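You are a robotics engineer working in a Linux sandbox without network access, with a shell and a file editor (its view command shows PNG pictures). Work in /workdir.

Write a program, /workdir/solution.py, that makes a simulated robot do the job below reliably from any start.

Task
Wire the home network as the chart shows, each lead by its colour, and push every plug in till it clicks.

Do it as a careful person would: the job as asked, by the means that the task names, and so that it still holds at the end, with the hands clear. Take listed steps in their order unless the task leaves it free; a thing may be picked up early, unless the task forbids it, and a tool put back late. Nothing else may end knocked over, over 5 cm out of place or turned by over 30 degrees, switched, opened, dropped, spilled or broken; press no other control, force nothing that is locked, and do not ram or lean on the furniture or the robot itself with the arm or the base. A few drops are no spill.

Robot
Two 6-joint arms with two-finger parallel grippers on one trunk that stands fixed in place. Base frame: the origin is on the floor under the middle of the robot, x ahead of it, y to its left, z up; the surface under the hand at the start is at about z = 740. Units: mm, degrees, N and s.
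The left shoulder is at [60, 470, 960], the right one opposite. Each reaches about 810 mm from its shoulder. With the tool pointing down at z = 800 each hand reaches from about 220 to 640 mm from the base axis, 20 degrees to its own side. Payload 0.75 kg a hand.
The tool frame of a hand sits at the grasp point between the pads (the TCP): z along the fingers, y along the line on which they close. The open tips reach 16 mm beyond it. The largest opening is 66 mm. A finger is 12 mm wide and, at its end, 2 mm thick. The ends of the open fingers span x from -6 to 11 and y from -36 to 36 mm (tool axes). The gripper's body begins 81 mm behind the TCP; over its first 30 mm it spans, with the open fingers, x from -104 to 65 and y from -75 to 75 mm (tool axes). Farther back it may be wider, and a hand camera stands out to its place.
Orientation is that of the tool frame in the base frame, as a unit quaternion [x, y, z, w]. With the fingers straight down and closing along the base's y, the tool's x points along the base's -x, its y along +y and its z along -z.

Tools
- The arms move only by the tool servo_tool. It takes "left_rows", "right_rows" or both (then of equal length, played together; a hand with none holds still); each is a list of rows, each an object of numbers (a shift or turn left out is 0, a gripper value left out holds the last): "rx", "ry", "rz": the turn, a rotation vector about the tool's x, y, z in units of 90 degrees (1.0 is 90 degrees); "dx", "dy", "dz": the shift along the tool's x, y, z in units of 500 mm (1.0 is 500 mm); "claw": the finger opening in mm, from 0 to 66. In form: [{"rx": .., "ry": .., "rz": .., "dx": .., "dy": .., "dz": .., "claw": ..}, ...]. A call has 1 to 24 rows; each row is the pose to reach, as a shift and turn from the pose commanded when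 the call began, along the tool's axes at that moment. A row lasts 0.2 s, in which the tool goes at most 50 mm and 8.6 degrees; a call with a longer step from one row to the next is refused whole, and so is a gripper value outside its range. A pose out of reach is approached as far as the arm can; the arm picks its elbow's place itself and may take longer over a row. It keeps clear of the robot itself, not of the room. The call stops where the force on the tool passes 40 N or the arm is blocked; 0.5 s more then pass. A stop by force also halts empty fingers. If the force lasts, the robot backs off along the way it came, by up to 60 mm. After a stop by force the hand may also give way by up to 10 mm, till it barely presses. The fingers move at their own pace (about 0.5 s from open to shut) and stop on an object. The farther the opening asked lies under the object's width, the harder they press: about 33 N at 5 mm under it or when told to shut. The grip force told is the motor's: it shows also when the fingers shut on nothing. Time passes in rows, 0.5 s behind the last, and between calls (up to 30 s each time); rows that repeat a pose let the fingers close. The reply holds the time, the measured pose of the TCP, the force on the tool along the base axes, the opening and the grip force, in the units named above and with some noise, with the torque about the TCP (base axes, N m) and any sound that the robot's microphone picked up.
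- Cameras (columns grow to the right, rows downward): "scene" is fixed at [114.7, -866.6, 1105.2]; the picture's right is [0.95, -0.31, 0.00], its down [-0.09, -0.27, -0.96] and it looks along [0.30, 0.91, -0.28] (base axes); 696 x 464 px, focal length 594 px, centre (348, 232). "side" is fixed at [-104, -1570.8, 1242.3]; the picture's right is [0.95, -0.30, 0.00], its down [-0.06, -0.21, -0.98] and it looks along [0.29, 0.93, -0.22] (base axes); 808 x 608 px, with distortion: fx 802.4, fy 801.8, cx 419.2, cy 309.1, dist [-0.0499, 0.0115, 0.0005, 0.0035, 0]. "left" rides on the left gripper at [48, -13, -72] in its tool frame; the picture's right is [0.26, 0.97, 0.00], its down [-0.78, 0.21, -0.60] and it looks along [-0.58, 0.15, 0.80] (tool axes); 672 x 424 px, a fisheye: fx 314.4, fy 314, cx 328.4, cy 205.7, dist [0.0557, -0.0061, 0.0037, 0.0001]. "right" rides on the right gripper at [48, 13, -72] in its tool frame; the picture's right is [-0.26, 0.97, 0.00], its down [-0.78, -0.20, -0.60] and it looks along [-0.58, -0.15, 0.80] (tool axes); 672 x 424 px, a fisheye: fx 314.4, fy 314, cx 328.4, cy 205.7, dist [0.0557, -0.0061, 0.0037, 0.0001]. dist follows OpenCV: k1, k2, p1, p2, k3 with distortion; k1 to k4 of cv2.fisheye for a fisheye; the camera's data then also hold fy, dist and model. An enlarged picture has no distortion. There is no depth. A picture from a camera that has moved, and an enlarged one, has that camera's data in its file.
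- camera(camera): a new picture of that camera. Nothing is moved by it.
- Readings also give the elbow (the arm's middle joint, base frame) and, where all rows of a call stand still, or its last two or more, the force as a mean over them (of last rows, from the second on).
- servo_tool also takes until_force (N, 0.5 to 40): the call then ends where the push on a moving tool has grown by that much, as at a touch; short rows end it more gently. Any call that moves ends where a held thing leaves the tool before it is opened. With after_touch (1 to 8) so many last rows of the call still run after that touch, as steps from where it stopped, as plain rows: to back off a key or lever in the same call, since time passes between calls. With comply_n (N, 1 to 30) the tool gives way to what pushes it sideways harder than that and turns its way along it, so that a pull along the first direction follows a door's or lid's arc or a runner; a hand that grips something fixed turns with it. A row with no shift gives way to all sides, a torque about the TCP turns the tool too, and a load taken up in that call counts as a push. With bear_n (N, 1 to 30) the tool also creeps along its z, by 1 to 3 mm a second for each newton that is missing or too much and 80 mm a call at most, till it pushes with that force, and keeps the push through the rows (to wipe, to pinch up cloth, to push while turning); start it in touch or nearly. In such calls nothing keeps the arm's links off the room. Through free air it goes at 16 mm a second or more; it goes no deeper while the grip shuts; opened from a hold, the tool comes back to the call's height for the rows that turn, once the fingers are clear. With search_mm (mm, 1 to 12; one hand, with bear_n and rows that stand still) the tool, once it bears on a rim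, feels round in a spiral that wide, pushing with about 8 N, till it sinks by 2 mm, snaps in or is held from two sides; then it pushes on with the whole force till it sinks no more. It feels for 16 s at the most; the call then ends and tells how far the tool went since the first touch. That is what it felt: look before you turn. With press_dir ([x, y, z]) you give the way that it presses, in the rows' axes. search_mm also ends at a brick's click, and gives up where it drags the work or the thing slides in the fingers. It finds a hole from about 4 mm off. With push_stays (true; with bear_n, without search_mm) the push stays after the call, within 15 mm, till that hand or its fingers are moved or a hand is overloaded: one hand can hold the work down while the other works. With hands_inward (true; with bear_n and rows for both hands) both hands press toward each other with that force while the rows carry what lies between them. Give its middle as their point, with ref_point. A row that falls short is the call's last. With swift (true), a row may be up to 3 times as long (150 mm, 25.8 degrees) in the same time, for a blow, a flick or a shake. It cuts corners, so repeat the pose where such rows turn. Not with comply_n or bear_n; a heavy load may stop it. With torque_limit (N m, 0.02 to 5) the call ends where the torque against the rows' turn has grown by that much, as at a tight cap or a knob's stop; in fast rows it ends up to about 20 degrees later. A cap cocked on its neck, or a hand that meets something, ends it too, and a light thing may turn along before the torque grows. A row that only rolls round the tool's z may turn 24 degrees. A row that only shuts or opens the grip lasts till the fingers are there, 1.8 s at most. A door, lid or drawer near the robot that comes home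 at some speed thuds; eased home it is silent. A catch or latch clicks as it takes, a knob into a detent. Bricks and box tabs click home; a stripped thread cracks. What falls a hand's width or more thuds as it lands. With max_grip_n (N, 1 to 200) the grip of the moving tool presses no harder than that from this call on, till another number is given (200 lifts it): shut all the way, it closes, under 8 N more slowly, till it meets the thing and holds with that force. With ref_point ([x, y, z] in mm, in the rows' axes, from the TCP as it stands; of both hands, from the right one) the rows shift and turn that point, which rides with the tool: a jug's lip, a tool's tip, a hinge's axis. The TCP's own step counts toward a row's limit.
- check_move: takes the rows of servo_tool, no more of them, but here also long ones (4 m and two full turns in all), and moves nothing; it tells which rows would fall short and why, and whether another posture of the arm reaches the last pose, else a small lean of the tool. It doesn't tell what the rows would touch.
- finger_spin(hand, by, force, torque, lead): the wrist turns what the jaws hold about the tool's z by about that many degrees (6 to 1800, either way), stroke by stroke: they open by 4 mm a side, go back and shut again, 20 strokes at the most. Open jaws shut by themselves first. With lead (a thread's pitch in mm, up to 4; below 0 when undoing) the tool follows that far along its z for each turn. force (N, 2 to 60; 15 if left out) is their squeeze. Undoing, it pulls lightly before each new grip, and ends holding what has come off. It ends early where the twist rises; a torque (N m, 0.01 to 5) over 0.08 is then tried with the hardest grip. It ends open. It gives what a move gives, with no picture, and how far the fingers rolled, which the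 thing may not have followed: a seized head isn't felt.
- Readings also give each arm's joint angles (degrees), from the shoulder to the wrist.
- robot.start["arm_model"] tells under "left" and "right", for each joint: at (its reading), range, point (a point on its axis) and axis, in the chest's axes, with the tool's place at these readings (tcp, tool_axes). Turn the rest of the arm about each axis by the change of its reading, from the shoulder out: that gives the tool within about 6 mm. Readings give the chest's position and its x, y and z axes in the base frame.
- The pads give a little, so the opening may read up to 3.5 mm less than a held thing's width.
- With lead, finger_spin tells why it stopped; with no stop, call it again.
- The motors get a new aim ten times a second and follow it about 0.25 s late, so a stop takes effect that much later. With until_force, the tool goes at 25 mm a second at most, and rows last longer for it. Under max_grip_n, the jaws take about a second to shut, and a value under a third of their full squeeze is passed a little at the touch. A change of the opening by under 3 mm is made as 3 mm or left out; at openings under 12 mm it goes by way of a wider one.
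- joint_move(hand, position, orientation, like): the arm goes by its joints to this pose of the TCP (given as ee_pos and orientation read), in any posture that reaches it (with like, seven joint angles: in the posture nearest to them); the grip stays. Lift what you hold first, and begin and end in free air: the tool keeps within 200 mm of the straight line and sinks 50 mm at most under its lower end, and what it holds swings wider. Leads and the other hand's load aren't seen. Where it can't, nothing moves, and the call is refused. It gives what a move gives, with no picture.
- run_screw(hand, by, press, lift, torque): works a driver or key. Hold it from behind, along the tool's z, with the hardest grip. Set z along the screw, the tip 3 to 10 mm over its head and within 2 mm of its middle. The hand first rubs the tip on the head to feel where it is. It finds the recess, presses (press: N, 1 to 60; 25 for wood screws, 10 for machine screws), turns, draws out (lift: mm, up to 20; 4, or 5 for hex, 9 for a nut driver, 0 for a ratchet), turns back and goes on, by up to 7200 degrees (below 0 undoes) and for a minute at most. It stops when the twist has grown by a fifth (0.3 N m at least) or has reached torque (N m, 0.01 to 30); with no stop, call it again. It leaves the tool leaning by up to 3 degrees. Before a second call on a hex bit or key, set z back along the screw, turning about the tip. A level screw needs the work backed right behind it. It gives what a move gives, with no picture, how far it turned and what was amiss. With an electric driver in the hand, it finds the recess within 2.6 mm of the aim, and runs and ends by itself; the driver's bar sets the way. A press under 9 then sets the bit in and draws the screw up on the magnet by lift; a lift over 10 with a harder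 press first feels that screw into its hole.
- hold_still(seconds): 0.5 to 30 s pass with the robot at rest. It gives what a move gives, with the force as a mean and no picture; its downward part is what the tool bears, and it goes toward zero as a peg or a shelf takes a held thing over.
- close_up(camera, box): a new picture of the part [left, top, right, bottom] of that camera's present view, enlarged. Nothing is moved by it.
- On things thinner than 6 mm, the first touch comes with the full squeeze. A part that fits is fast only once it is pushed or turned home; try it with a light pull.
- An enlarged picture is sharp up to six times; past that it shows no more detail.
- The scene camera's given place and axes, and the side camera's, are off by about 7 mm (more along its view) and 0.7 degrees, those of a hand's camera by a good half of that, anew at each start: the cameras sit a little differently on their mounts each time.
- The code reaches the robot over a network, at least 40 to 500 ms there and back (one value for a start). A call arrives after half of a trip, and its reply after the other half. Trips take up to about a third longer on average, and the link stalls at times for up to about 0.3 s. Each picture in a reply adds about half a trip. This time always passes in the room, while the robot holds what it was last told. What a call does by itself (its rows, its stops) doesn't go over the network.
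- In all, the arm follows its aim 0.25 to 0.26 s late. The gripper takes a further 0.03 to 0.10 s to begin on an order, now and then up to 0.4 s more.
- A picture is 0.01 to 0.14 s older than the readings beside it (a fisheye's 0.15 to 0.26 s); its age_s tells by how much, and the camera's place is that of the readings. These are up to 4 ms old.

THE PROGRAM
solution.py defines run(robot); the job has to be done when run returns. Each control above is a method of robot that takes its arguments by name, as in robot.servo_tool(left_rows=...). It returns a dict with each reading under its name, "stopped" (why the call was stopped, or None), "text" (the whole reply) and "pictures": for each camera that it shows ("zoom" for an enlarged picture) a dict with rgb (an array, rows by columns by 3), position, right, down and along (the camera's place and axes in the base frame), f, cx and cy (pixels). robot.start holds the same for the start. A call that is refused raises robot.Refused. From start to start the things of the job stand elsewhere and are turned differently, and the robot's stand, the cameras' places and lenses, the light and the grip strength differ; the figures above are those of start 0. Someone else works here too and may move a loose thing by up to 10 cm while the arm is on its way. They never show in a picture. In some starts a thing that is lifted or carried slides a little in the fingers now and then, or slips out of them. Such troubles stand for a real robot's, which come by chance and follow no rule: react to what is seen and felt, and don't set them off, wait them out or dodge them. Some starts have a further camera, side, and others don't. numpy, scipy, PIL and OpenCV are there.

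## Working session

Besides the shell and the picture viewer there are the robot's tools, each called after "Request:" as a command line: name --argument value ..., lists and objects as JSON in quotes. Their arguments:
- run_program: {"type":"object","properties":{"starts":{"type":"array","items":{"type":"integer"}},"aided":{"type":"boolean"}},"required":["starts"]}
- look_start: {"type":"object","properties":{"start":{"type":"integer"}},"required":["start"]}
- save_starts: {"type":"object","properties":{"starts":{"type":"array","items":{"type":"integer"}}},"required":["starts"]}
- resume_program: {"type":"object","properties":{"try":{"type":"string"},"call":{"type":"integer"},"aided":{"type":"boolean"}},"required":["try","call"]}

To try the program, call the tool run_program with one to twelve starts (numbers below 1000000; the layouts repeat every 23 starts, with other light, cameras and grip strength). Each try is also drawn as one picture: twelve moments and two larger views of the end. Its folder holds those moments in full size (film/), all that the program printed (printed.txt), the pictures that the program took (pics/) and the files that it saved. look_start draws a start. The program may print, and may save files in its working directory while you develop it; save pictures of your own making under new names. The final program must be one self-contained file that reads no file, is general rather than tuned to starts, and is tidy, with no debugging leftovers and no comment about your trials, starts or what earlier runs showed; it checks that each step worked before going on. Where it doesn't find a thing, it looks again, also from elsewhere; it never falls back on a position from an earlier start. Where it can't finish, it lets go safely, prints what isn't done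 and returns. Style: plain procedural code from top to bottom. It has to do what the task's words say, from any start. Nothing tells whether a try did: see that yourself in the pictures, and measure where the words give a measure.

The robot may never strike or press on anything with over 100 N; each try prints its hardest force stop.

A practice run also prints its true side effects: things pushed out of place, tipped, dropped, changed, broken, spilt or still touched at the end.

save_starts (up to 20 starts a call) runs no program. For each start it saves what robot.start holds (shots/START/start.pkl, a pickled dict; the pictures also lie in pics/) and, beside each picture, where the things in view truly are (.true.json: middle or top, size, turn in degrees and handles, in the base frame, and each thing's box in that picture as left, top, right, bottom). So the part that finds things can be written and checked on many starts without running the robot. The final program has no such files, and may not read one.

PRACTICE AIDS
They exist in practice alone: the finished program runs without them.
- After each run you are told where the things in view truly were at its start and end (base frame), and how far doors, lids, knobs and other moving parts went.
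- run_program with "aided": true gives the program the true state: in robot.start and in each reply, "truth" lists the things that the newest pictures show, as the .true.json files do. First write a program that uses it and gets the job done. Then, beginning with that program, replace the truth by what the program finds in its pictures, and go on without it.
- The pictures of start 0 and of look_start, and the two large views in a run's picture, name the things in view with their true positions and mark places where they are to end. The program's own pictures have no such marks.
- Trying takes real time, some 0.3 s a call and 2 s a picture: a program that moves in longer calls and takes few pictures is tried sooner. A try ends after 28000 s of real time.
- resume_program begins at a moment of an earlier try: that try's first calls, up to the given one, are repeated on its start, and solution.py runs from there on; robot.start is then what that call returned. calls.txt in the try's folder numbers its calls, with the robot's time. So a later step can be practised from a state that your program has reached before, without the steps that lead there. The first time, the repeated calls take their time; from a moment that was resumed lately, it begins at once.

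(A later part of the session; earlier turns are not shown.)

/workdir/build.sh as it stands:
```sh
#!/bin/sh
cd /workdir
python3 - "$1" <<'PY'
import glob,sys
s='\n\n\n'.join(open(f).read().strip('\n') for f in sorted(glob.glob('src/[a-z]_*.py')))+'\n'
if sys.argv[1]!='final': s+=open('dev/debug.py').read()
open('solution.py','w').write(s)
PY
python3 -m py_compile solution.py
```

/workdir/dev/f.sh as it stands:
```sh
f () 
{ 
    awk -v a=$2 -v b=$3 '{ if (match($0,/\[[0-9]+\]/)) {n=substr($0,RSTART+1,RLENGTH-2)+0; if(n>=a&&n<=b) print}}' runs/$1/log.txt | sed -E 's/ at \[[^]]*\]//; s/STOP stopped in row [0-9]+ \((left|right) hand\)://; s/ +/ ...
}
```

```bash
cd /workdir; python3 dev/sum.py 039 | cut -c1-420; grep -H -E "passed its limit|thud|left the tool" runs/039_start*/log.txt | sed -E 's/ +/ /g; s/runs.039_//' | cut -c1-230; for d in runs/039_start*; do echo -n "$(grep -c snap $d/log.txt):$(wc -c < $d/printed.txt) "; done
```

```text
039_start2013: bB(-85,-80) wB! yB! bA! rA! gB(-60,140) gA(-60,-120) yA! bB! gB! gA! rB![3.4] GRIP@687 rB(-60,-220)<T2.2>[3.7] STOP@718 rB! DRAGT@752 rB(-60,-320)<T1.7> rB! STOP@869 STOP@873 NOCLICK@879 AGAIN5@896 rss242 | calls 958 cpu 330
039_start2025: yB(-85,140) yA(-110,-20) gA(-85,20) yA! rB! gB(-135,100)[2.5] rA! gA(-110,-100) gB! gA(-110,-80)[4.4] PUT@501 PUT@502 yB! wB! gA![3.3] bB(-60,-180) bA(-60,-240) bB! bA! rss252 | calls 935 cpu 353
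039_start2033: wB! yB! bB(-85,-80) bA! rA! yA(-85,120) gA(-60,-120) bB(-110,0) gB(-135,60) bB! gA(-110,-240)<T7.7> DRAGT@550 gA(-85,-220)<T7.7> DRAGT@582 gA(-85,-220)<T7.7> DRAGT@615 gA(-110,-100) gB! gA! rB![2.8] CORD@822 yA! rB!<T2.2>[2.0] CORD@928 rB![2.8] DRAGT@967 rB(-85,-140) rB! rss254 | calls 1110 cpu 415
039_start2042: rB(-60,-180) gA(-60,-140) gB(-60,-40) wB! yB! gB(-135,-60) yA! gB! rB! rA(-60,-320) gA! bB(-85,-140) bA(-85,-200) bB! bA! rA! rss248 | calls 887 cpu 339
039_start3001: rA(-60,-300) gA(-110,-180) gB(-85,-120) wB! yB! yA(-85,-40) yA(-85,20) gB! gA(-60,-240) rB! bA(-110,-380) bB(-85,-120) bA! yA! bB![1.4] rA![3.8] UNFIT@771 INS@771 gA! rA! rss253 | calls 932 cpu 380
039_start3107: gB(-110,200) yB! yA(-85,120) rA(-85,-240) rB! rA! bB(-60,-180) bA(-60,-240) bB(-110,0) bA! bB! gA(-110,-80) yA! gB!<T2.9>[2.3] UNFIT@665 INS@665 wB! gB! gA![1.3] CORD@833 PUT@836 gA! STOP@881 INS@881 gA! rss250 | calls 982 cpu 399
039_start3213: CLOSE[] gA(-85,-180) CLOSE[] yA(-110,-40) CLOSE[] gB(-85,-80) CLOSE[] wB! CLOSE[] yB(-85,60) CLOSE[] yB! CLOSE[] yA! CLOSE[] gB! CLOSE[] rB! CLOSE[] bB(-60,-160) CLOSE[] rA! gA! bA(-60,-240)[4.4] bB! bA! rss276 | calls 1159 cpu 701
039_start3319: wB! rA(-60,-240)[1.3] rB(-60,-140) rA! yA(-60,-240) yA(-110,-120) bA(-60,-260) rB(-60,-220) yB(-60,120) yA! bB(-60,-20) rB! bA! gA(-110,-100) bB! gB! gA(-110,-80)[3.6] CORD@820 PUT@821 CLOSE[] yB! CLOSE[] gA![4.7] DRAGF@992 gA(-110,-240)[3.0] gA!<T6.5>[1.8] DRAGT@1064 gA! rss248 | calls 1156 cpu 500
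039_start3425: yB! rA(-110,-300) wB! gB(-110,60) yA(-85,120) rB! gA(-85,-180) bA(-85,-400) gB! gA! bB(-85,-120) bA! bB(-110,20) rA! bB! yA! rss244 | calls 846 cpu 323
039_start3531: bB(-85,-80) wB! rim yB! bA! rA! gB(-60,140) gA(-60,-120) yA! bB! gB! gA! rB![2.7] GRIP@700 rB![3.0] CORD@747 rB(-60,-240)[1.6] DRAGT@798 rB! rss242 | calls 899 cpu 317
039_start3637: yB(-85,140) gB(-110,180) gA(-85,0) rA! rB(-60,-300) yA! gA(-110,100) bB(-110,-40) bA(-110,-120) bB! bA! gA(-110,-80) gB![1.3] wB! rB(-60,-240) gA! rB! yB! rss250 | calls 908 cpu 380
039_start3743: yB! gA(-85,40) yA! UNFIT@144 INS@144 rB(-110,-60) rB! rA! bB(-110,-60) bA! yA! gB(-85,140) gA(-110,-120) bB! gB! gA!<T6.5>[3.1] DRAGT@675 gA![4.2] CORD@712 CLOSE[gA] wB! CLOSE[gA] None EMPTY@874 DRAGT@891 gA![3.5] UNFIT@930 INS@930 gA! UNFIT@973 INS@973 gA! rss252 | calls 1069 cpu 464
start2013/log.txt: [718] . r d [-19.1 -15.7 36.2] at [ -88.2 -193.3 52.6] nose [ -69.6 -177.7 30.1] [-0.6 1. 40.2] F [-0.7 -0.3 -1.1] gap 0.0 STOP stopped in row 6 (right hand): the held thing left the tool; the commanded pose is 
start3107/log.txt: [881] . r d [ 26.5 -198.7 0. ] at [ -85.8 -121.2 75.1] nose [ -60.3 -122.4 51.6] [-0.1 1.5 -2.5] F [-2.2 -1.6 -0.2] gap 13.8 STOP stopped in row 5 (right hand): the force on the tool passed its limit at 43 N (th
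9:0 9:0 9:0 9:0 9:0 9:0 9:0 9:0 9:0 9:0 9:0 9:0 
```

```bash
cd /workdir && source dev/f.sh; f 039_start3107 858 895 170 | grep -v "plug [a-z][AB]"; echo; f 039_start2013 860 912 170 | grep -v "plug [a-z][AB]"
```

```text
 [858] . l d [-16.3 144.4 5.9] F [ 1.9 -1.7 1.2] gap 65.8 
 [859] look pic 232 left False (49, 0.91) [-526.4 -30.8 -739.2] [0. 1.2 2.1]
[859] stock False filled [1, 5, 8, 6, 3, 2, 0, 4] missing 
[859] plan gA! | over b/r,g/b
 [859] > scout right 7 35 [1,5,8,6,3,2,0,4]
 [860] . r d [217.9 62.8 -17.6] F [-1.7 -1.7 0.7] gap 65.8 
 [861] . r d [ -1.1 6.6 -55.5] F [ 0.8 -0.2 2.5] gap 65.8 
 [863] look pic 233 right True (120, 0.67) [-522.1 -41.6 -739.2] [-0.8 0.4 -0.5]
 [863] < scout None
 [863] > pick_up right green@[-71.1 -79.7 7.6] h-9 35 False [1,5,8,6,3,2,0,4]
 [864] . r d [ 1. 1. 45.1] F [ 0.7 -0.4 -2.4] gap 65.8 
 [865] . r d [ 5.3 3.9 14.4] F [ 0.2 -0.1 -1.9] gap 65.8 
 [866] . r d [ -0.2 208. 6.1] F [-2. -3.7 -0.1] gap 65.8 
 [867] . r d [ -0.3 -2.1 -12.7] F [-0.3 1. 1.3] gap 65.8 
 [868] . r d [ -1.6 -4.3 -50.3] F [ 1. -0.1 1.4] gap 65.8 
 [870] look pic 235 right True (61, 0.91) [-522.2 -41. -741.2] [-0.8 0.9 -0.1]
 [870] < hover_over green@[-70.6 -80.3 6.9] h-9
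 [870] grip [0.55,[-3.0, 1.5, 22.0]]
 [871] . r d [0. 0. 0.] F [-0.7 -0.9 0.7] gap 22.1 
 [872] . r d [ 21.1 -2.3 -30.7] F [-1.1 -3. 1.6] gap 22.1 
 [873] . r d [1.8 1.8 0.3] F [-2.7 -3.6 1.7] gap 22.1 
 [875] . r d [ -1.2 0.6 -19.3] F [-3.4 -5. 8.5] gap 22.1 
 [875] > unload right
 [876] . r d [3.1 0.2 8.4] F [-2.6 -2.8 4.8] gap 22.1 
 [876] < unload None
 [877] . r d [0. 0. 0.] F [-2.1 -2.5 2.5] gap 14.0 
 [877] < close_on True
 [878] . r d [ 0.6 0.7 36. ] nose [-50.3 -85. 24.7] [-1.6 2.6 -9.3] F [ 1.2 3.9 -3.6] gap 14.0 
 [878] < pick_up True
 [879] held True <[-74.5 -81.3 25.2] [-2. 2.7 -8.5]> 
 [879] < carries_cord False
 [879] > insert right 7 [1,5,8,6,3,2,0,4]
 [880] . r d [ 0.2 0.3 31.9] nose [-49.9 -89.1 49.3] [-2.7 3.1 -8.8] F [ 3.3 3.6 -6.5] gap 14.0 
 [881] . r d [ 26.5 -198.7 0. ] nose [ -60.3 -122.4 51.6] [-0.1 1.5 -2.5] F [-2.2 -1.6 -0.2] gap 13.8 the force on the tool passed its limit at 43 N (the readings are fro
 [881] < insert False
 [881] > put_down right <[-101.1 -79.7 7.5] [ 0. 0. -8.6]> 75.06
 [882] . r d [-12.2 43.1 1.5] nose [-75.1 -84.6 52.8] [ 0.1 0. -9. ] F [-0.4 -2.7 0.5] gap 13.8 
 [883] . r d [ -2.4 1. -19.3] nose [-76. -86. 33.5] [-0.5 0.3 -8.8] F [-2.4 -3.6 1.3] gap 13.8 
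 [884] . r d [ -1.2 2.7 -25.1] nose [-76.5 -82.2 10.2] [ 0.2 -0.2 -8.7] F [-2.4 -4.1 2.7] gap 13.8 
 [885] . r d [-0.8 -1.1 -1.6] nose [-75.7 -80.9 9.9] [ 0.4 -0.2 -8.7] F [-1.3 -2.8 3.8] gap 13.8 
 [886] . r d [-1.5 -2.2 -1.3] nose [-75.6 -80.2 10.2] [ 0.7 -0.8 -8.6] F [1.3 1.3 5. ] gap 13.8 
 [886] > unload right
 [886] < unload None
 [887] . r d [0. 0. 0.] nose [-75.7 -80. 10.2] [ 0.8 -0.9 -8.5] F [ 0.3 1.2 -0.7] gap 27.8 
 [888] . r d [ 0.7 0.9 45. ] F [ 1.4 3.4 -2.4] gap 27.8 
 [889] . r d [0. 0. 0.] F [ 1.1 3.2 -1.4] gap 65.8 
 [890] . r d [ 0.2 0.4 35. ] F [ 0.4 -0.1 -1.5] gap 65.8 
 [890] < put_down True
[890] < move_plug False
[891] . r d [-0. -0.1 28.3] F [ 0.6 1.2 -1.8] gap 65.8 
[892] . r d [ 19.8 -290.2 153.4] F [2.4 1.6 0.2] gap 65.8 
 [893] . r d [ -5. 277.7 -0.3] F [-2.1 -3.1 -1.6] gap 65.8 
 [894] look pic 239 right True (64, 0.91) [-524. -35.9 -741.2] [-0.4 1. 1.1]
 [895] . r d [ 9.2 -131.9 -2.9] F [ 2.3 3.2 -0.3] gap 65.8 

 [860] . r d [0.6 0.6 0.5] nose [ -3.2 -76.7 35.2] [-0.3 -0.4 -0.6] F [-4.1 -4.7 0.8] gap 13.8 
 [861] . r d [ 0.6 0.5 -1. ] nose [ -2.1 -74.5 32.5] [-0.3 -0.4 -0.6] F [-3.2 -5.2 0.4] gap 13.8 
 [862] . r d [-0.3 -1.1 0.6] nose [ -1.5 -76.7 33.7] [-0.3 -0.4 -0.6] F [-3.9 -5.4 0.5] gap 13.8 
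 [863] . r d [ 6.5 0. -0. ] nose [ 1.7 -75.2 32.8] [-0.4 -0.3 -0.2] F [-3.6 -4. 0.7] gap 13.8 
 [864] . r d [ 3.3 -0. -0. ] nose [ 2.9 -74.5 32.6] [-0.4 -0.2 -0.3] F [-5.6 -6.1 1.6] gap 13.8 
 [864] < enter True
 [864] > push_home right
 [865] . r d [ 15.1 -14.2 -3. ] nose [ 4.5 -74.1 31.1] [-0.1 -0.2 1. ] F [-4.9 1. 10.7] gap 13.8 
 [866] . r d [21.8 -2.3 18.7] nose [ 7. -73.8 31.3] [-1.3 2. 1.1] F [-11.3 -5.5 -5.1] gap 13.8 
 [867] . r d [ 14. -18.8 -13. ] nose [ 8.5 -75. 30.8] [ 0.7 -0.3 0.9] F [-13.5 2.9 12.2] gap 13.8 
 [868] . r d [14.7 3.6 18.8] nose [ 8.4 -74.2 30.9] [-1.7 1.6 0.7] F [-18.2 -4.8 -5.3] gap 13.8 
 [869] . r d [ 11.5 -16.7 -13.5] nose [ 8.9 -74.3 31.8] [ 0.7 -0.8 0.8] F [-2.1 -3. 1.4] gap 13.8 the arm was blocked; the commanded pose is now the measured one 
 [870] . r d [ 23.4 -11.6 8.4] nose [ 9.2 -73.7 31.5] [-0.4 1.1 1.6] F [-9.2 -3.1 -3.5] gap 13.8 
 [871] . r d [ 18.4 -18.1 -7.2] nose [ 10.1 -74.5 31.2] [0.2 0.4 1.5] F [-12.6 -0.8 11. ] gap 13.8 
 [872] . r d [23.5 -5.2 18.2] nose [ 10.1 -74. 30.8] [-1.7 1.8 1.2] F [-23.7 -8.7 -1.9] gap 13.8 
 [873] . r d [ 22.1 -24. -8.9] nose [ 9.9 -73.2 31.4] [-0.6 1. 1.4] F [-4.6 -5.6 -2.9] gap 13.8 the arm was blocked; the commanded pose is now the measured one 
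 [874] . r d [ 23.8 -18.8 0.4] nose [ 10.6 -73.5 31.1] [-0.3 0.7 1.4] F [-5.6 0.5 7.3] gap 13.8 
 [875] . r d [19.8 -6. 12.4] nose [ 10.6 -73.7 30.9] [-1.1 1.5 1.3] F [-16.7 -8.4 -0.1] gap 13.8 
 [876] . r d [ 28.2 -21.6 3.4] nose [ 11.7 -74.4 30.6] [-0.3 0.8 1.5] F [-21.5 -1.5 11.1] gap 13.8 
 [876] > unload right
 [877] . r d [-37.1 30.6 6.6] nose [ 10.7 -74.9 32.6] [-0.6 0.2 -0.3] F [-10.9 -2.5 -11.1] gap 13.8 
 [878] . r d [-18.6 1.9 -20.7] nose [ 11.1 -75. 32.1] [ 0.3 -2.1 -1.6] F [-3.7 2.5 6.8] gap 13.8 
 [879] . r d [-4. 7.2 6.4] nose [ 10.6 -75.3 32.3] [ 0. -1.9 -1.9] F [-3.6 -2.7 -6.6] gap 13.8 
 [879] < unload None
 [879] < push_home False
 [879] < insert True
 [879] > unload right
 [879] < unload None
 [880] . r d [0. 0. 0.] nose [ 16.9 -79.4 35.4] [ 0.3 -2.3 -3. ] F [-4.8 -4.1 -1.8] gap 32.0 
 [881] . r d [-17.8 1.1 45.1] F [ 0.6 0.8 -1.7] gap 31.7 
 [882] . r d [0. 0. 0.] F [ 2. 3.9 -1.8] gap 65.8 
 [883] . r d [ 0. -0.1 35. ] F [ 2.4 2.7 -2. ] gap 65.8 
 [884] . r d [ -90.1 -304.4 192.4] F [1.9 2.3 0.5] gap 65.8 
 [885] . r d [ 4.4 6. 19.9] F [-0.5 -0.5 -2.2] gap 65.8 
 [885] > view_seat left 5 red [0,1,6,8,2,3,4,7,5]
 [886] . l d [ 200.1 -291.2 -33.9] F [-2.4 3.9 0.5] gap 66.0 
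 [887] . l d [-11.7 1.3 -13.4] F [ 1.6 -2.8 0.7] gap 66.0 
 [889] look pic 220 left True (121, 0.92) [-474.3 -87.8 -739.7] [ 2.4 -2.3 -2.5]
 [890] . l d [-14.8 15. 3.7] F [ 2.2 -4.4 -1.1] gap 66.0 
 [891] . l d [0.7 0.1 9. ] F [ 1. -2.2 -2.1] gap 66.0 
 [893] look pic 222 left True (95, 0.83) [-473.8 -88.2 -739.9] [ 2.4 -2.3 -2.5]
 [894] . l d [-14.2 14. 37.4] F [ 2.2 -4. -1.1] gap 66.0 
 [896] look pic 224 left True (131, 0.82) [-474. -87.9 -739.6] [ 2.5 -2.3 -2.5]
 [896] < view_seat <[-15.8 -76.6 32.9] [-0.9 1.4 3. ]>
 [896] > push_again left 5 red <[-15.8 -76.6 32.9] [-0.9 1.4 3. ]>
 [897] . l d [0. 0. 0.] F [ 1.9 -3.7 -0.6] gap 26.0 
 [898] . l d [ 50.1 -33. -88.5] F [-2.3 3.3 0.7] gap 26.0 
 [899] . l d [ 2.5 2.7 -13.2] F [-1.3 1.9 0.9] gap 26.0 
 [900] . l d [-1.4 2.3 -2. ] F [ 0.6 -1. 0.7] gap 26.0 
 [901] . l d [-0.3 0.6 -0.7] F [-1.7 3.3 -0.1] gap 26.0 
 [903] . l d [ 0.3 -1.8 -18.5] F [-0.8 0.8 1.7] gap 26.0 
 [904] . l d [ 0. -0. -5.] F [ 0.7 -0.5 0.5] gap 26.0 
 [905] . l d [-0. 0. -1.] F [1.1 0.2 0.5] gap 26.0 
 [905] > unload left
 [905] < unload None
 [906] . l d [0. 0. 0.] F [-1.7 2.2 5.2] gap 13.8 
 [906] < close_on True
 [906] > push_home left
 [907] . l d [19.2 9.9 6.7] nose [ 9.4 -76.2 31.3] [ 0.2 1.2 -0.4] F [-9.2 7.2 3.2] gap 13.8 
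 [908] . l d [19.1 12.7 7.1] nose [ 9.6 -75.9 31.3] [ 0.4 1.3 -0.8] F [-13.1 3.6 1.8] gap 13.8 
 [909] . l d [10.5 10. -1.2] nose [ 10.4 -76.1 30.2] [-0.1 0.7 -0.5] F [-13.8 0. 8.3] gap 13.8 
 [910] . l d [16.1 1. 16.7] nose [ 10.1 -75.5 30.8] [ 0.9 1.6 -0.3] F [-18.9 2.6 -9.7] gap 13.8 
 [911] . l d [ 6.2 12.9 -13.6] nose [ 14.5 -75.4 30.8] [-0.9 -0.6 0.1] F [-18.4 -4.7 7.4] gap 13.8 ['heard: snap'] 
 [911] > unload left
 [912] . l d [-36.2 -34.2 4.5] nose [ 13.6 -74.8 32.1] [ 0.2 -1.1 2.6] F [-8.3 1.9 -8.6] gap 13.8 
```

```bash
cd /workdir && ./build.sh final && python3 dev/lint.py; wc -l solution.py; awk 'length>120' solution.py | wc -l; grep -nE "open\(|pickle|DBG|truth|import " solution.py; sed -n 1,210p solution.py; md5sum solution.py
```

```text
unused ['run']
twice []
long [] lines 1805
1805 solution.py
0
7:import cv2
8:import numpy as np
9:from scipy.ndimage import gaussian_filter1d
10:from scipy.spatial.transform import Rotation
"""Wire the home network as the chart shows.

The hand cameras find the row of devices, the chart and the loose plugs. One plug at a time is then moved, in an order
that keeps the leads from hooking each other, and pushed into its socket till it clicks. At the end every socket is
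looked at once more. A pose is a pair (axes, place); lengths are in mm, angles in degrees, forces in N.
"""
import cv2
import numpy as np
from scipy.ndimage import gaussian_filter1d
from scipy.spatial.transform import Rotation

X, Y, Z = np.eye(3)
DOWN = np.diag([-1.0, 1.0, -1.0])


def unit(v):
    v = np.asarray(v, float)
    return v / np.maximum(np.linalg.norm(v, axis=-1, keepdims=True), 1e-9)


def turn(degrees):
    return Rotation.from_rotvec(degrees, degrees=True).as_matrix()


def angles(R):
    return Rotation.from_matrix(R).as_rotvec(degrees=True)


def orthonormal(R):
    u, _, vt = np.linalg.svd(R)
    return u @ vt


def tool_axes(pitch, yaw=0.0):
    """Fingers straight down, swung forward by pitch, then turned about the vertical by yaw."""
    return turn(Z * yaw) @ turn(-Y * pitch) @ DOWN


def shifted(pose, x):
    """A pose (axes, place) after a shift x[:3] and a turn x[3:] about its own origin."""
    return turn(x[3:]) @ pose[0], pose[1] + x[:3]


def chain(a, b):
    return a[0] @ b[0], a[0] @ b[1] + a[1]


def inverse(a):
    return a[0].T, -a[0].T @ a[1]


def jacobian(f, x, eps=1e-3):
    r = f(x)
    return r, np.stack([(f(x + eps * e) - r) / eps for e in np.eye(len(x))], -1)


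def least_squares(f, x, rounds):
    for _ in range(rounds):
        r, J = jacobian(f, x)
        x = x - np.linalg.solve(J.T @ J + 1e-6 * np.eye(len(x)), J.T @ r)
    return x


def pixels(pic, Q):
    """Pixels of points given in the camera's own axes."""
    x, y, z = Q[..., 0], Q[..., 1], Q[..., 2]
    if pic.get("model") == "fisheye":
        r = np.hypot(x, y) + 1e-9
        t = np.arctan2(r, z)
        s = t * np.polyval(list(pic["dist"][::-1]) + [1], t * t) / r
    else:
        s = 1 / np.maximum(z, 1e-3)
    return np.stack([pic["f"] * x * s + pic["cx"] - 0.5, pic.get("fy", pic["f"]) * y * s + pic["cy"] - 0.5], -1)


def project(pic, pose, P):
    return pixels(pic, (np.asarray(P, float) - pose[1]) @ pose[0])


def rays(pic, uv):
    """Unit rays of pixels, in the camera's own axes."""
    a = (uv[..., 0] + 0.5 - pic["cx"]) / pic["f"]
    b = (uv[..., 1] + 0.5 - pic["cy"]) / pic.get("fy", pic["f"])
    if pic.get("model") != "fisheye":
        return unit(np.stack([a, b, np.ones_like(a)], -1))
    r = np.hypot(a, b) + 1e-9
    t = r
    for _ in range(12):
        t = r / np.polyval(list(pic["dist"][::-1]) + [1], t * t)
    return np.stack([a / r * np.sin(t), b / r * np.sin(t), np.cos(t)], -1)


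def sample(img, uv, mode=cv2.INTER_LINEAR, outside=None):
    m = uv.reshape(-1, uv.shape[-2], 2).astype(np.float32)
    border = cv2.BORDER_REPLICATE if outside is None else cv2.BORDER_CONSTANT
    out = cv2.remap(img, m[..., 0], m[..., 1], mode, borderMode=border, borderValue=outside or 0)
    return out.reshape(uv.shape[:-1] + img.shape[2:])


def find_edges(img, uv, normal, polarity, reach, blur=1.0):
    """Offset along each normal to the best edge within reach, and its strength."""
    s = np.arange(-reach - 3, reach + 3.01, 0.5)
    along = np.c_[-normal[:, 1], normal[:, 0]]
    line = uv[:, None] + s[None, :, None] * normal[:, None]
    profile = sum(sample(img, line + k * along[:, None]) for k in (-1, 0, 1)) / 3
    g = gaussian_filter1d(profile, 2 * blur, axis=1, order=1) * 2
    polarity = np.broadcast_to(polarity, len(uv))[:, None]
    if g.ndim == 3:
        g = np.sqrt((g ** 2).mean(2)) * (g.mean(2) * polarity >= 0)
    else:
        g = np.where(polarity == 0, abs(g), g * polarity)
    peak = (g >= np.roll(g, 1, 1)) & (g > np.roll(g, -1, 1)) & (abs(s) <= reach)
    score = np.where(peak, g * np.exp(-0.5 * (s / reach) ** 2), 0)
    k = np.clip(score.argmax(1), 1, len(s) - 2)
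    i = np.arange(len(k))
    a, b, c = g[i, k - 1], g[i, k], g[i, k + 1]
    offset = s[k] + 0.5 * np.clip(0.5 * (a - c) / np.minimum(a - 2 * b + c, -1e-6), -1, 1)
    return offset, np.where(score[i, k] > 0, b, 0)


def fill_hull(mask, pic, Q):
    """Paint the outline of the convex body with corners Q (camera axes) into mask."""
    d = unit(Q)
    mid = unit(d.mean(0))
    e1 = unit(np.cross(mid, Y))
    flat = np.c_[d @ e1, d @ np.cross(mid, e1)] / np.maximum(d @ mid, 0.05)[:, None]
    hull = Q[cv2.convexHull(flat.astype(np.float32), returnPoints=False)[:, 0]]
    f = np.linspace(0, 1, 8)[None, :, None]
    ring = (hull[:, None] * (1 - f) + np.roll(hull, -1, 0)[:, None] * f).reshape(-1, 3)
    if pic.get("model") != "fisheye":
        ring[:, 2] = np.maximum(ring[:, 2], 2)
    cv2.fillPoly(mask, [np.round(np.clip(pixels(pic, ring), -9000, 9000)).astype(np.int32)], 1)


def grow(mask, radius):
    k = 2 * int(round(radius)) + 1
    return cv2.dilate(mask.astype(np.uint8), cv2.getStructuringElement(cv2.MORPH_ELLIPSE, (k, k))) > 0


# Outline of a finger in the tool frame (y from its inner face): from, to, samples, side of the picture it faces.
FINGER_EDGES = [((9.7, 4.39, 11), (16.85, 20.2, -25), 16, 1),
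                ((6.4, -0.07, 16.2), (1.4, -0.07, 16.2), 5, -1),
                ((-3.5, 0.61, 9), (-21.55, 5.66, -40), 16, -1)]
FINGER_PARTS = [[(8.7, 0, 16.3), (8.7, 2.2, 16.3), (-0.9, 0, 16.3), (-0.9, 2.2, 16.3), (-29, 7.6, -60),
                 (19, 4, -38), (19.5, 26, -38), (-29, 30, -60)],
                [(19, 3, -38), (19, 30, -38), (26, 5, -47), (26, 32, -47), (27, 32, -57), (27, 6, -57),
                 (22, 32, -72), (20, 6, -72), (-29, 7.6, -60), (-29, 8, -72), (-29, 32, -72)]]


def given_pose(pic):
    axes = np.array([pic["right"], pic["down"], pic["along"]], float).T
    return orthonormal(axes), np.array(pic["position"], float)


def finger_outline(pic, mount, gap):
    places, normals = [], []
    for side in (-1, 1):
        for a, b, count, facing in FINGER_EDGES:
            P = np.linspace(a, b, count)
            P[:, 1] = side * (P[:, 1] + gap / 2)
            uv = project(pic, mount, P)
            d = unit(project(pic, mount, P + 0.5 * unit(P[-1] - P[0])) - uv)
            places.append(uv)
            normals.append(np.c_[d[:, 1], -d[:, 0]] * facing * side)
    return np.vstack(places), np.vstack(normals)


def calibrate_mount(pic, mount, gap):
    """The camera's true place on the hand, from the outline of the fingers."""
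    img = 100 * np.log(cv2.cvtColor(pic["rgb"], cv2.COLOR_RGB2GRAY).astype(np.float32) + 40)
    x = np.zeros(6)
    for reach in (30, 15, 6, 3, 2):
        uv, n = finger_outline(pic, shifted(mount, x), gap)
        offset, strength = find_edges(img, uv, n, 1, reach)
        found = uv + n * offset[:, None]

        def miss(x):
            return ((finger_outline(pic, shifted(mount, x), gap)[0] - found) * n).sum(1) / max(reach / 6, 0.3)

        for _ in range(4):
            w = (strength > 8) / np.sqrt(1 + miss(x) ** 2)
            x = least_squares(lambda x: np.r_[miss(x) * w, x / [3, 3, 4, 0.3, 0.3, 0.3]], x, 1)
    return shifted(mount, x)


def finger_mask(pic, mount, gap, margin=3):
    """Where the picture shows the hand's own fingers, or nothing at all."""
    mask = np.zeros(pic["rgb"].shape[:2], np.uint8)
    for side in (-1, 1):
        for part in FINGER_PARTS:
            P = np.array(part, float)
            P[:, 1] = side * (P[:, 1] + gap / 2)
            fill_hull(mask, pic, (P - mount[1]) @ mount[0])
    mask = grow(mask, margin * pic["f"] / 314)
    if pic.get("model") == "fisheye":
        v, u = np.mgrid[:mask.shape[0], :mask.shape[1]]
        mask |= np.hypot(u - pic["cx"], v - pic["cy"]) > 1.18 * pic["f"]
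    return mask


# The row of devices. Its frame is the frame of the whole job: x = 0 on the fronts, y = 0 in the middle of the
# router, z = 0 on the table.
SOCKET_NAMES = ["modem LINE", "modem LAN", "router WAN", "router 1", "router 2", "router 3",
                "backup drive", "phone adapter", "doorbell hub"]
SOCKET_Z = 33.0
SOCKETS = np.array([[0, y, SOCKET_Z] for y in (240, 180, 75, 25, -25, -75, -180, -285, -385)])
ON_DARK_CASE = np.array([0, 0, 1, 1, 1, 1, 1, 0, 0], bool)
CASES = [(325, 395, 56), (145, 275, 61.6), (-110, 110, 61.6), (-222.5, -137.5, 76.7), (-325, -245, 61.6),
         (-425, -345, 61.6)]
CASE_FRONT, CASE_BACK, CASE_BOTTOM, CASE_ROUNDING = 0.5, 85.0, 12.4, 3.2
af6f9aee3eb1bcad6161ac0c68d66ea1  solution.py
```

Request:
run_program --starts '[253001,305903,358805,411707,464609,517511,570413,623315,676217,729119,782021,834900]'

```text
start 253001: the program ran to its end; ended at 1593 s after 972 calls; force stops 0; side effects: none; picture: runs/040_start253001/film.png
truly, at the start (base frame, mm): yellow lead middle [351.0, 83.0, 744.0]; yellow plug middle [475.0, 102.0, 747.0], turned -106.0 degrees; yellow plug middle [442.0, -3.0, 747.0], turned -108.0 degrees; blue lead middle [283.0, -386.0, 743.0]; blue plug middle [379.0, -307.0, 747.0], turned -76.0 degrees; blue plug middle [405.0, -414.0, 747.0], turned -76.0 degrees; green lead middle [288.0, 104.0, 743.0]; green plug middle [399.0, 161.0, 747.0], turned -89.0 degrees; green plug middle [401.0, 51.0, 747.0], turned -90.0 degrees; red lead middle [313.0, -176.0, 743.0]; red plug middle [435.0, -148.0, 747.0], turned -103.0 degrees; red plug middle [410.0, -255.0, 747.0], turned -103.0 degrees; white lead middle [410.0, 309.0, 748.0]; white plug middle [467.0, 251.0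, 747.0], turned -90.0 degrees
truly, at the end (base frame, mm): yellow lead middle [402.0, 114.0, 756.0]; yellow plug middle [513.0, 165.0, 773.0], turned -92.0 degrees; yellow plug middle [513.0, 60.0, 773.0], turned -92.0 degrees; blue lead middle [409.0, -93.0, 757.0]; blue plug middle [513.0, 9.0, 773.0], turned -88.0 degrees; blue plug middle [513.0, -195.0, 773.0], turned -92.0 degrees; green lead middle [420.0, -169.0, 754.0]; green plug middle [513.0, -41.0, 773.0], turned -88.0 degrees; green plug middle [513.0, -300.0, 773.0], turned -91.0 degrees; red lead middle [434.0, -245.0, 760.0]; red plug middle [513.0, -91.0, 773.0], turned -88.0 degrees; red plug middle [513.0, -399.0, 773.0], turned -92.0 degrees; white lead middle [430.0, 285.0, 755.0]; white plug middle [511.0, 225.0, 773.0], turned -91.0 degrees

start 305903: the program ran to its end; ended at 1666 s after 972 calls; force stops 0; side effects: none; picture: runs/040_start305903/film.png
truly, at the start (base frame, mm): yellow lead middle [305.0, 39.0, 743.0]; yellow plug middle [428.0, 62.0, 747.0], turned -106.0 degrees; yellow plug middle [399.0, -44.0, 747.0], turned -106.0 degrees; blue lead middle [283.0, -154.0, 743.0]; blue plug middle [400.0, -182.0, 747.0], turned -129.0 degrees; blue plug middle [356.0, -247.0, 747.0], turned -114.0 degrees; green lead middle [347.0, 200.0, 743.0]; green plug middle [469.0, 230.0, 747.0], turned -102.0 degrees; green plug middle [445.0, 122.0, 747.0], turned -102.0 degrees; red lead middle [332.0, -165.0, 744.0]; red plug middle [434.0, -93.0, 747.0], turned -81.0 degrees; red plug middle [453.0, -207.0, 747.0], turned -84.0 degrees; white lead middle [400.0, 350.0, 748.0]; white plug middle [436.0, 278.0, 747.0], turned -83.0 degrees
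truly, at the end (base frame, mm): yellow lead middle [402.0, 163.0, 756.0]; yellow plug middle [513.0, 215.0, 773.0], turned -91.0 degrees; yellow plug middle [513.0, 110.0, 773.0], turned -92.0 degrees; blue lead middle [410.0, -44.0, 757.0]; blue plug middle [513.0, 59.0, 773.0], turned -89.0 degrees; blue plug middle [513.0, -146.0, 773.0], turned -89.0 degrees; green lead middle [420.0, -118.0, 755.0]; green plug middle [512.0, 9.0, 773.0], turned -89.0 degrees; green plug middle [513.0, -250.0, 773.0], turned -90.0 degrees; red lead middle [434.0, -196.0, 761.0]; red plug middle [513.0, -41.0, 773.0], turned -88.0 degrees; red plug middle [513.0, -349.0, 773.0], turned -92.0 degrees; white lead middle [430.0, 339.0, 755.0]; white plug middle [512.0, 275.0, 773.0], turned -91.0 degrees

start 358805: the program ran to its end; ended at 1589 s after 1019 calls; force stops 0; side effects: none; picture: runs/040_start358805/film.png
truly, at the start (base frame, mm): yellow lead middle [344.0, -58.0, 743.0]; yellow plug middle [451.0, 9.0, 747.0], turned -84.0 degrees; yellow plug middle [462.0, -101.0, 747.0], turned -84.0 degrees; blue lead middle [301.0, -370.0, 743.0]; blue plug middle [401.0, -295.0, 747.0], turned -79.0 degrees; blue plug middle [422.0, -403.0, 747.0], turned -79.0 degrees; green lead middle [323.0, 179.0, 743.0]; green plug middle [448.0, 191.0, 747.0], turned -111.0 degrees; green plug middle [409.0, 88.0, 747.0], turned -111.0 degrees; red lead middle [359.0, -227.0, 743.0]; red plug middle [466.0, -162.0, 747.0], turned -85.0 degrees; red plug middle [476.0, -271.0, 747.0], turned -85.0 degrees; white lead middle [414.0, 304.0, 748.0]; white plug middle [477.0, 241.0, 747.0], turned -88.0 degrees
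truly, at the end (base frame, mm): yellow lead middle [402.0, 114.0, 756.0]; yellow plug middle [513.0, 165.0, 773.0], turned -90.0 degrees; yellow plug middle [513.0, 60.0, 774.0], turned -92.0 degrees; blue lead middle [409.0, -93.0, 755.0]; blue plug middle [513.0, 9.0, 773.0], turned -88.0 degrees; blue plug middle [513.0, -195.0, 773.0], turned -92.0 degrees; green lead middle [419.0, -170.0, 755.0]; green plug middle [512.0, -41.0, 773.0], turned -87.0 degrees; green plug middle [513.0, -300.0, 773.0], turned -91.0 degrees; red lead middle [436.0, -247.0, 756.0]; red plug middle [513.0, -91.0, 773.0], turned -88.0 degrees; red plug middle [513.0, -400.0, 772.0], turned -90.0 degrees; white lead middle [429.0, 290.0, 755.0]; white plug middle [510.0, 226.0, 773.0], turned -93.0 degrees

start 411707: the program ran to its end; ended at 1610 s after 936 calls; force stops 0; side effects: none; picture: runs/040_start411707/film.png
truly, at the start (base frame, mm): yellow lead middle [310.0, -24.0, 743.0]; yellow plug middle [412.0, 48.0, 747.0], turned -81.0 degrees; yellow plug middle [431.0, -61.0, 747.0], turned -83.0 degrees; blue lead middle [275.0, -180.0, 743.0]; blue plug middle [395.0, -143.0, 747.0], turned -98.0 degrees; blue plug middle [378.0, -252.0, 747.0], turned -99.0 degrees; green lead middle [276.0, 143.0, 743.0]; green plug middle [389.0, 196.0, 747.0], turned -91.0 degrees; green plug middle [387.0, 86.0, 747.0], turned -91.0 degrees; red lead middle [245.0, 9.0, 745.0]; red plug middle [369.0, -11.0, 748.0], turned -125.0 degrees; red plug middle [302.0, -103.0, 748.0], turned -126.0 degrees; white lead middle [355.0, 342.0, 748.0]; white plug middle [399.0, 268.0, 747.0], turned -84.0 degrees; wiring chart middle [734.0, 93.0, 873.0],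 turned -82.0 degrees
truly, at the end (base frame, mm): yellow lead middle [352.0, 164.0, 756.0]; yellow plug middle [463.0, 215.0, 773.0], turned -91.0 degrees; yellow plug middle [463.0, 110.0, 773.0], turned -92.0 degrees; blue lead middle [364.0, -57.0, 754.0]; blue plug middle [463.0, 59.0, 773.0], turned -88.0 degrees; blue plug middle [463.0, -145.0, 773.0], turned -90.0 degrees; green lead middle [376.0, -111.0, 758.0]; green plug middle [463.0, 9.0, 773.0], turned -88.0 degrees; green plug middle [463.0, -250.0, 773.0], turned -92.0 degrees; red lead middle [385.0, -188.0, 762.0]; red plug middle [463.0, -41.0, 773.0], turned -88.0 degrees; red plug middle [463.0, -349.0, 773.0], turned -92.0 degrees; white lead middle [380.0, 337.0, 754.0]; white plug middle [462.0, 274.0, 772.0], turned -89.0 degrees

start 464609: the program ran to its end; ended at 1272 s after 803 calls; force stops 0; side effects: none; picture: runs/040_start464609/film.png
truly, at the start (base frame, mm): yellow lead middle [340.0, 96.0, 744.0]; yellow plug middle [458.0, 144.0, 747.0], turned -94.0 degrees; yellow plug middle [447.0, 34.0, 747.0], turned -94.0 degrees; blue lead middle [256.0, -149.0, 744.0]; blue plug middle [383.0, -147.0, 747.0], turned -114.0 degrees; blue plug middle [334.0, -244.0, 747.0], turned -113.0 degrees; green lead middle [311.0, 64.0, 743.0]; green plug middle [433.0, 91.0, 747.0], turned -103.0 degrees; green plug middle [408.0, -16.0, 747.0], turned -103.0 degrees; red lead middle [317.0, -128.0, 743.0]; red plug middle [437.0, -88.0, 747.0], turned -95.0 degrees; red plug middle [421.0, -196.0, 747.0], turned -99.0 degrees; white lead middle [399.0, 360.0, 748.0]; white plug middle [436.0, 295.0, 747.0], turned -82.0 degrees
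truly, at the end (base frame, mm): yellow lead middle [402.0, 165.0, 756.0]; yellow plug middle [513.0, 215.0, 773.0], turned -91.0 degrees; yellow plug middle [513.0, 111.0, 773.0], turned -92.0 degrees; blue lead middle [410.0, -41.0, 756.0]; blue plug middle [513.0, 61.0, 774.0], turned -92.0 degrees; blue plug middle [513.0, -144.0, 773.0], turned -92.0 degrees; green lead middle [418.0, -119.0, 759.0]; green plug middle [513.0, 9.0, 773.0], turned -88.0 degrees; green plug middle [513.0, -250.0, 773.0], turned -91.0 degrees; red lead middle [436.0, -196.0, 756.0]; red plug middle [512.0, -40.0, 773.0], turned -89.0 degrees; red plug middle [513.0, -349.0, 773.0], turned -92.0 degrees; white lead middle [430.0, 340.0, 755.0]; white plug middle [511.0, 276.0, 773.0], turned -92.0 degrees

start 517511: the program ran to its end; ended at 1695 s after 1054 calls; force stops 0; side effects: none; picture: runs/040_start517511/film.png
truly, at the start (base frame, mm): yellow lead middle [346.0, 72.0, 743.0]; yellow plug middle [434.0, 154.0, 747.0], turned -78.0 degrees; yellow plug middle [477.0, 47.0, 747.0], turned -77.0 degrees; blue lead middle [312.0, -270.0, 743.0]; blue plug middle [398.0, -179.0, 747.0], turned -69.0 degrees; blue plug middle [437.0, -282.0, 747.0], turned -69.0 degrees; green lead middle [322.0, 172.0, 744.0]; green plug middle [444.0, 216.0, 747.0], turned -92.0 degrees; green plug middle [423.0, 101.0, 748.0], turned -98.0 degrees; red lead middle [261.0, 31.0, 744.0]; red plug middle [381.0, 72.0, 748.0], turned -97.0 degrees; red plug middle [364.0, -37.0, 747.0], turned -94.0 degrees; white lead middle [404.0, 448.0, 748.0]; white plug middle [448.0, 368.0, 747.0], turned -92.0 degrees
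truly, at the end (base frame, mm): yellow lead middle [402.0, 263.0, 755.0]; yellow plug middle [513.0, 315.0, 773.0], turned -90.0 degrees; yellow plug middle [513.0, 210.0, 772.0], turned -90.0 degrees; blue lead middle [409.0, 57.0, 756.0]; blue plug middle [513.0, 159.0, 773.0], turned -88.0 degrees; blue plug middle [513.0, -45.0, 773.0], turned -91.0 degrees; green lead middle [420.0, -20.0, 755.0]; green plug middle [513.0, 109.0, 773.0], turned -88.0 degrees; green plug middle [513.0, -150.0, 773.0], turned -91.0 degrees; red lead middle [435.0, -96.0, 760.0]; red plug middle [513.0, 59.0, 773.0], turned -88.0 degrees; red plug middle [513.0, -250.0, 773.0], turned -91.0 degrees; white lead middle [430.0, 439.0, 754.0]; white plug middle [512.0, 375.0, 772.0], turned -90.0 degrees

start 570413: the program ran to its end; ended at 1973 s after 958 calls; force stops 0; side effects: none; picture: runs/040_start570413/film.png
truly, at the start (base frame, mm): yellow lead middle [335.0, -27.0, 743.0]; yellow plug middle [435.0, 48.0, 747.0], turned -79.0 degrees; yellow plug middle [456.0, -61.0, 747.0], turned -79.0 degrees; blue lead middle [259.0, -350.0, 742.0]; blue plug middle [358.0, -273.0, 747.0], turned -78.0 degrees; blue plug middle [380.0, -381.0, 747.0], turned -78.0 degrees; green lead middle [319.0, 180.0, 743.0]; green plug middle [443.0, 199.0, 747.0], turned -108.0 degrees; green plug middle [409.0, 94.0, 747.0], turned -108.0 degrees; red lead middle [338.0, -166.0, 743.0]; red plug middle [444.0, -98.0, 747.0], turned -83.0 degrees; red plug middle [456.0, -207.0, 747.0], turned -83.0 degrees; white lead middle [414.0, 365.0, 748.0]; white plug middle [479.0, 310.0, 747.0], turned -96.0 degrees
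truly, at the end (base frame, mm): yellow lead middle [402.0, 164.0, 756.0]; yellow plug middle [513.0, 215.0, 773.0], turned -91.0 degrees; yellow plug middle [513.0, 110.0, 773.0], turned -92.0 degrees; blue lead middle [410.0, -45.0, 757.0]; blue plug middle [513.0, 59.0, 773.0], turned -89.0 degrees; blue plug middle [513.0, -146.0, 773.0], turned -88.0 degrees; green lead middle [420.0, -120.0, 755.0]; green plug middle [513.0, 9.0, 773.0], turned -89.0 degrees; green plug middle [513.0, -250.0, 773.0], turned -91.0 degrees; red lead middle [434.0, -196.0, 761.0]; red plug middle [512.0, -41.0, 773.0], turned -87.0 degrees; red plug middle [513.0, -349.0, 773.0], turned -92.0 degrees; white lead middle [430.0, 333.0, 755.0]; white plug middle [511.0, 274.0, 773.0], turned -89.0 degrees

start 623315: the program ran to its end; ended at 1639 s after 1013 calls; force stops 0; side effects: none; picture: runs/040_start623315/film.png
truly, at the start (base frame, mm): yellow lead middle [312.0, 0.0, 743.0]; yellow plug middle [418.0, 67.0, 747.0], turned -84.0 degrees; yellow plug middle [429.0, -43.0, 747.0], turned -84.0 degrees; blue lead middle [364.0, -317.0, 743.0]; blue plug middle [474.0, -257.0, 747.0], turned -87.0 degrees; blue plug middle [479.0, -366.0, 747.0], turned -87.0 degrees; green lead middle [341.0, 137.0, 743.0]; green plug middle [416.0, 238.0, 747.0], turned -63.0 degrees; green plug middle [466.0, 140.0, 747.0], turned -63.0 degrees; red lead middle [257.0, -62.0, 744.0]; red plug middle [369.0, -6.0, 748.0], turned -89.0 degrees; red plug middle [370.0, -116.0, 747.0], turned -90.0 degrees; white lead middle [412.0, 358.0, 748.0]; white plug middle [472.0, 293.0, 747.0], turned -97.0 degrees
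truly, at the end (base frame, mm): yellow lead middle [401.0, 163.0, 756.0]; yellow plug middle [513.0, 215.0, 773.0], turned -89.0 degrees; yellow plug middle [512.0, 110.0, 773.0], turned -92.0 degrees; blue lead middle [409.0, -43.0, 755.0]; blue plug middle [513.0, 59.0, 773.0], turned -89.0 degrees; blue plug middle [513.0, -145.0, 773.0], turned -92.0 degrees; green lead middle [418.0, -120.0, 760.0]; green plug middle [513.0, 9.0, 773.0], turned -88.0 degrees; green plug middle [513.0, -250.0, 773.0], turned -92.0 degrees; red lead middle [435.0, -197.0, 757.0]; red plug middle [512.0, -41.0, 773.0], turned -87.0 degrees; red plug middle [513.0, -350.0, 773.0], turned -91.0 degrees; white lead middle [430.0, 334.0, 754.0]; white plug middle [512.0, 275.0, 772.0], turned -91.0 degrees

start 676217: the program ran to its end; ended at 1397 s after 806 calls; force stops 0; side effects: none; picture: runs/040_start676217/film.png
truly, at the start (base frame, mm): yellow lead middle [346.0, 36.0, 743.0]; yellow plug middle [448.0, 109.0, 747.0], turned -81.0 degrees; yellow plug middle [466.0, 0.0, 747.0], turned -81.0 degrees; blue lead middle [258.0, -223.0, 742.0]; blue plug middle [351.0, -139.0, 747.0], turned -74.0 degrees; blue plug middle [381.0, -245.0, 747.0], turned -74.0 degrees; green lead middle [347.0, 232.0, 743.0]; green plug middle [447.0, 308.0, 747.0], turned -79.0 degrees; green plug middle [468.0, 200.0, 747.0], turned -79.0 degrees; red lead middle [301.0, -133.0, 744.0]; red plug middle [411.0, -73.0, 747.0], turned -87.0 degrees; red plug middle [416.0, -183.0, 747.0], turned -87.0 degrees; white lead middle [403.0, 420.0, 748.0]; white plug middle [449.0, 359.0, 747.0], turned -93.0 degrees
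truly, at the end (base frame, mm): yellow lead middle [402.0, 210.0, 755.0]; yellow plug middle [513.0, 265.0, 773.0], turned -89.0 degrees; yellow plug middle [513.0, 159.0, 773.0], turned -88.0 degrees; blue lead middle [410.0, 8.0, 755.0]; blue plug middle [513.0, 110.0, 773.0], turned -92.0 degrees; blue plug middle [513.0, -95.0, 773.0], turned -91.0 degrees; green lead middle [418.0, -70.0, 759.0]; green plug middle [513.0, 59.0, 773.0], turned -88.0 degrees; green plug middle [513.0, -200.0, 773.0], turned -91.0 degrees; red lead middle [436.0, -145.0, 757.0]; red plug middle [513.0, 9.0, 773.0], turned -89.0 degrees; red plug middle [513.0, -300.0, 773.0], turned -91.0 degrees; white lead middle [430.0, 384.0, 754.0]; white plug middle [512.0, 325.0, 772.0], turned -90.0 degrees

start 729119: the program ran to its end; ended at 1551 s after 994 calls; force stops 0; side effects: none; picture: runs/040_start729119/film.png
truly, at the start (base frame, mm): yellow lead middle [346.0, -1.0, 746.0]; yellow plug middle [462.0, 50.0, 747.0], turned -104.0 degrees; yellow plug middle [436.0, -57.0, 747.0], turned -104.0 degrees; blue lead middle [285.0, -370.0, 743.0]; blue plug middle [359.0, -269.0, 747.0], turned -62.0 degrees; blue plug middle [411.0, -366.0, 747.0], turned -62.0 degrees; green lead middle [323.0, 15.0, 744.0]; green plug middle [411.0, 98.0, 747.0], turned -69.0 degrees; green plug middle [451.0, -5.0, 747.0], turned -69.0 degrees; red lead middle [257.0, -116.0, 742.0]; red plug middle [356.0, -41.0, 748.0], turned -79.0 degrees; red plug middle [378.0, -147.0, 747.0], turned -78.0 degrees; white lead middle [417.0, 356.0, 748.0]; white plug middle [483.0, 301.0, 747.0], turned -86.0 degrees; wiring chart middle [769.0, 96.0, 873.0], turned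 -91.0 degrees
truly, at the end (base frame, mm): yellow lead middle [443.0, 98.0, 764.0]; yellow plug middle [513.0, 214.0, 773.0], turned -88.0 degrees; yellow plug middle [513.0, 109.0, 773.0], turned -88.0 degrees; blue lead middle [409.0, -41.0, 759.0]; blue plug middle [513.0, 60.0, 773.0], turned -91.0 degrees; blue plug middle [512.0, -145.0, 773.0], turned -91.0 degrees; green lead middle [452.0, -90.0, 768.0]; green plug middle [513.0, 9.0, 773.0], turned 92.0 degrees; green plug middle [513.0, -249.0, 773.0], turned 88.0 degrees; red lead middle [436.0, -196.0, 754.0]; red plug middle [513.0, -41.0, 773.0], turned -88.0 degrees; red plug middle [513.0, -349.0, 773.0], turned -92.0 degrees; white lead middle [430.0, 338.0, 753.0]; white plug middle [511.0, 275.0, 772.0], turned -90.0 degrees

start 782021: the program ran to its end; ended at 1635 s after 936 calls; force stops 0; side effects: none; picture: runs/040_start782021/film.png
truly, at the start (base frame, mm): yellow lead middle [311.0, 1.0, 744.0]; yellow plug middle [403.0, 89.0, 748.0], turned -75.0 degrees; yellow plug middle [439.0, -43.0, 747.0], turned -85.0 degrees; blue lead middle [345.0, -388.0, 743.0]; blue plug middle [439.0, -306.0, 747.0], turned -75.0 degrees; blue plug middle [468.0, -412.0, 747.0], turned -75.0 degrees; green lead middle [323.0, 121.0, 743.0]; green plug middle [451.0, 125.0, 747.0], turned -117.0 degrees; green plug middle [383.0, -3.0, 747.0], turned -132.0 degrees; red lead middle [359.0, -147.0, 743.0]; red plug middle [474.0, -97.0, 747.0], turned -92.0 degrees; red plug middle [470.0, -206.0, 747.0], turned -92.0 degrees; white lead middle [406.0, 369.0, 748.0]; white plug middle [457.0, 309.0, 747.0], turned -94.0 degrees
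truly, at the end (base frame, mm): yellow lead middle [402.0, 164.0, 756.0]; yellow plug middle [513.0, 215.0, 773.0], turned -91.0 degrees; yellow plug middle [513.0, 110.0, 773.0], turned -91.0 degrees; blue lead middle [409.0, -43.0, 756.0]; blue plug middle [513.0, 59.0, 773.0], turned -88.0 degrees; blue plug middle [513.0, -145.0, 773.0], turned -91.0 degrees; green lead middle [419.0, -119.0, 754.0]; green plug middle [513.0, 9.0, 773.0], turned -88.0 degrees; green plug middle [513.0, -249.0, 773.0], turned -92.0 degrees; red lead middle [435.0, -197.0, 760.0]; red plug middle [513.0, -41.0, 773.0], turned -88.0 degrees; red plug middle [513.0, -350.0, 772.0], turned -90.0 degrees; white lead middle [430.0, 334.0, 754.0]; white plug middle [512.0, 275.0, 772.0], turned -90.0 degrees

start 834900: the program ran to its end; ended at 1463 s after 896 calls; force stops 0; side effects: none; picture: runs/040_start834900/film.png
truly, at the start (base frame, mm): yellow lead middle [361.0, 80.0, 743.0]; yellow plug middle [474.0, 135.0, 747.0], turned -90.0 degrees; yellow plug middle [474.0, 25.0, 747.0], turned -90.0 degrees; blue lead middle [301.0, -324.0, 743.0]; blue plug middle [418.0, -279.0, 747.0], turned -95.0 degrees; blue plug middle [409.0, -389.0, 747.0], turned -95.0 degrees; green lead middle [292.0, 174.0, 744.0]; green plug middle [409.0, 217.0, 747.0], turned -96.0 degrees; green plug middle [398.0, 107.0, 748.0], turned -96.0 degrees; red lead middle [318.0, -196.0, 743.0]; red plug middle [392.0, -96.0, 747.0], turned -63.0 degrees; red plug middle [443.0, -193.0, 747.0], turned -63.0 degrees; white lead middle [402.0, 345.0, 748.0]; white plug middle [440.0, 271.0, 747.0], turned -82.0 degrees
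truly, at the end (base frame, mm): yellow lead middle [402.0, 165.0, 756.0]; yellow plug middle [513.0, 215.0, 773.0], turned -91.0 degrees; yellow plug middle [513.0, 110.0, 773.0], turned -92.0 degrees; blue lead middle [409.0, -43.0, 756.0]; blue plug middle [513.0, 59.0, 773.0], turned -89.0 degrees; blue plug middle [513.0, -145.0, 773.0], turned -91.0 degrees; green lead middle [419.0, -120.0, 760.0]; green plug middle [513.0, 9.0, 773.0], turned -89.0 degrees; green plug middle [513.0, -250.0, 773.0], turned -91.0 degrees; red lead middle [436.0, -196.0, 756.0]; red plug middle [513.0, -41.0, 773.0], turned -88.0 degrees; red plug middle [513.0, -350.0, 773.0], turned -92.0 degrees; white lead middle [430.0, 337.0, 754.0]; white plug middle [512.0, 275.0, 772.0], turned -90.0 degrees
```

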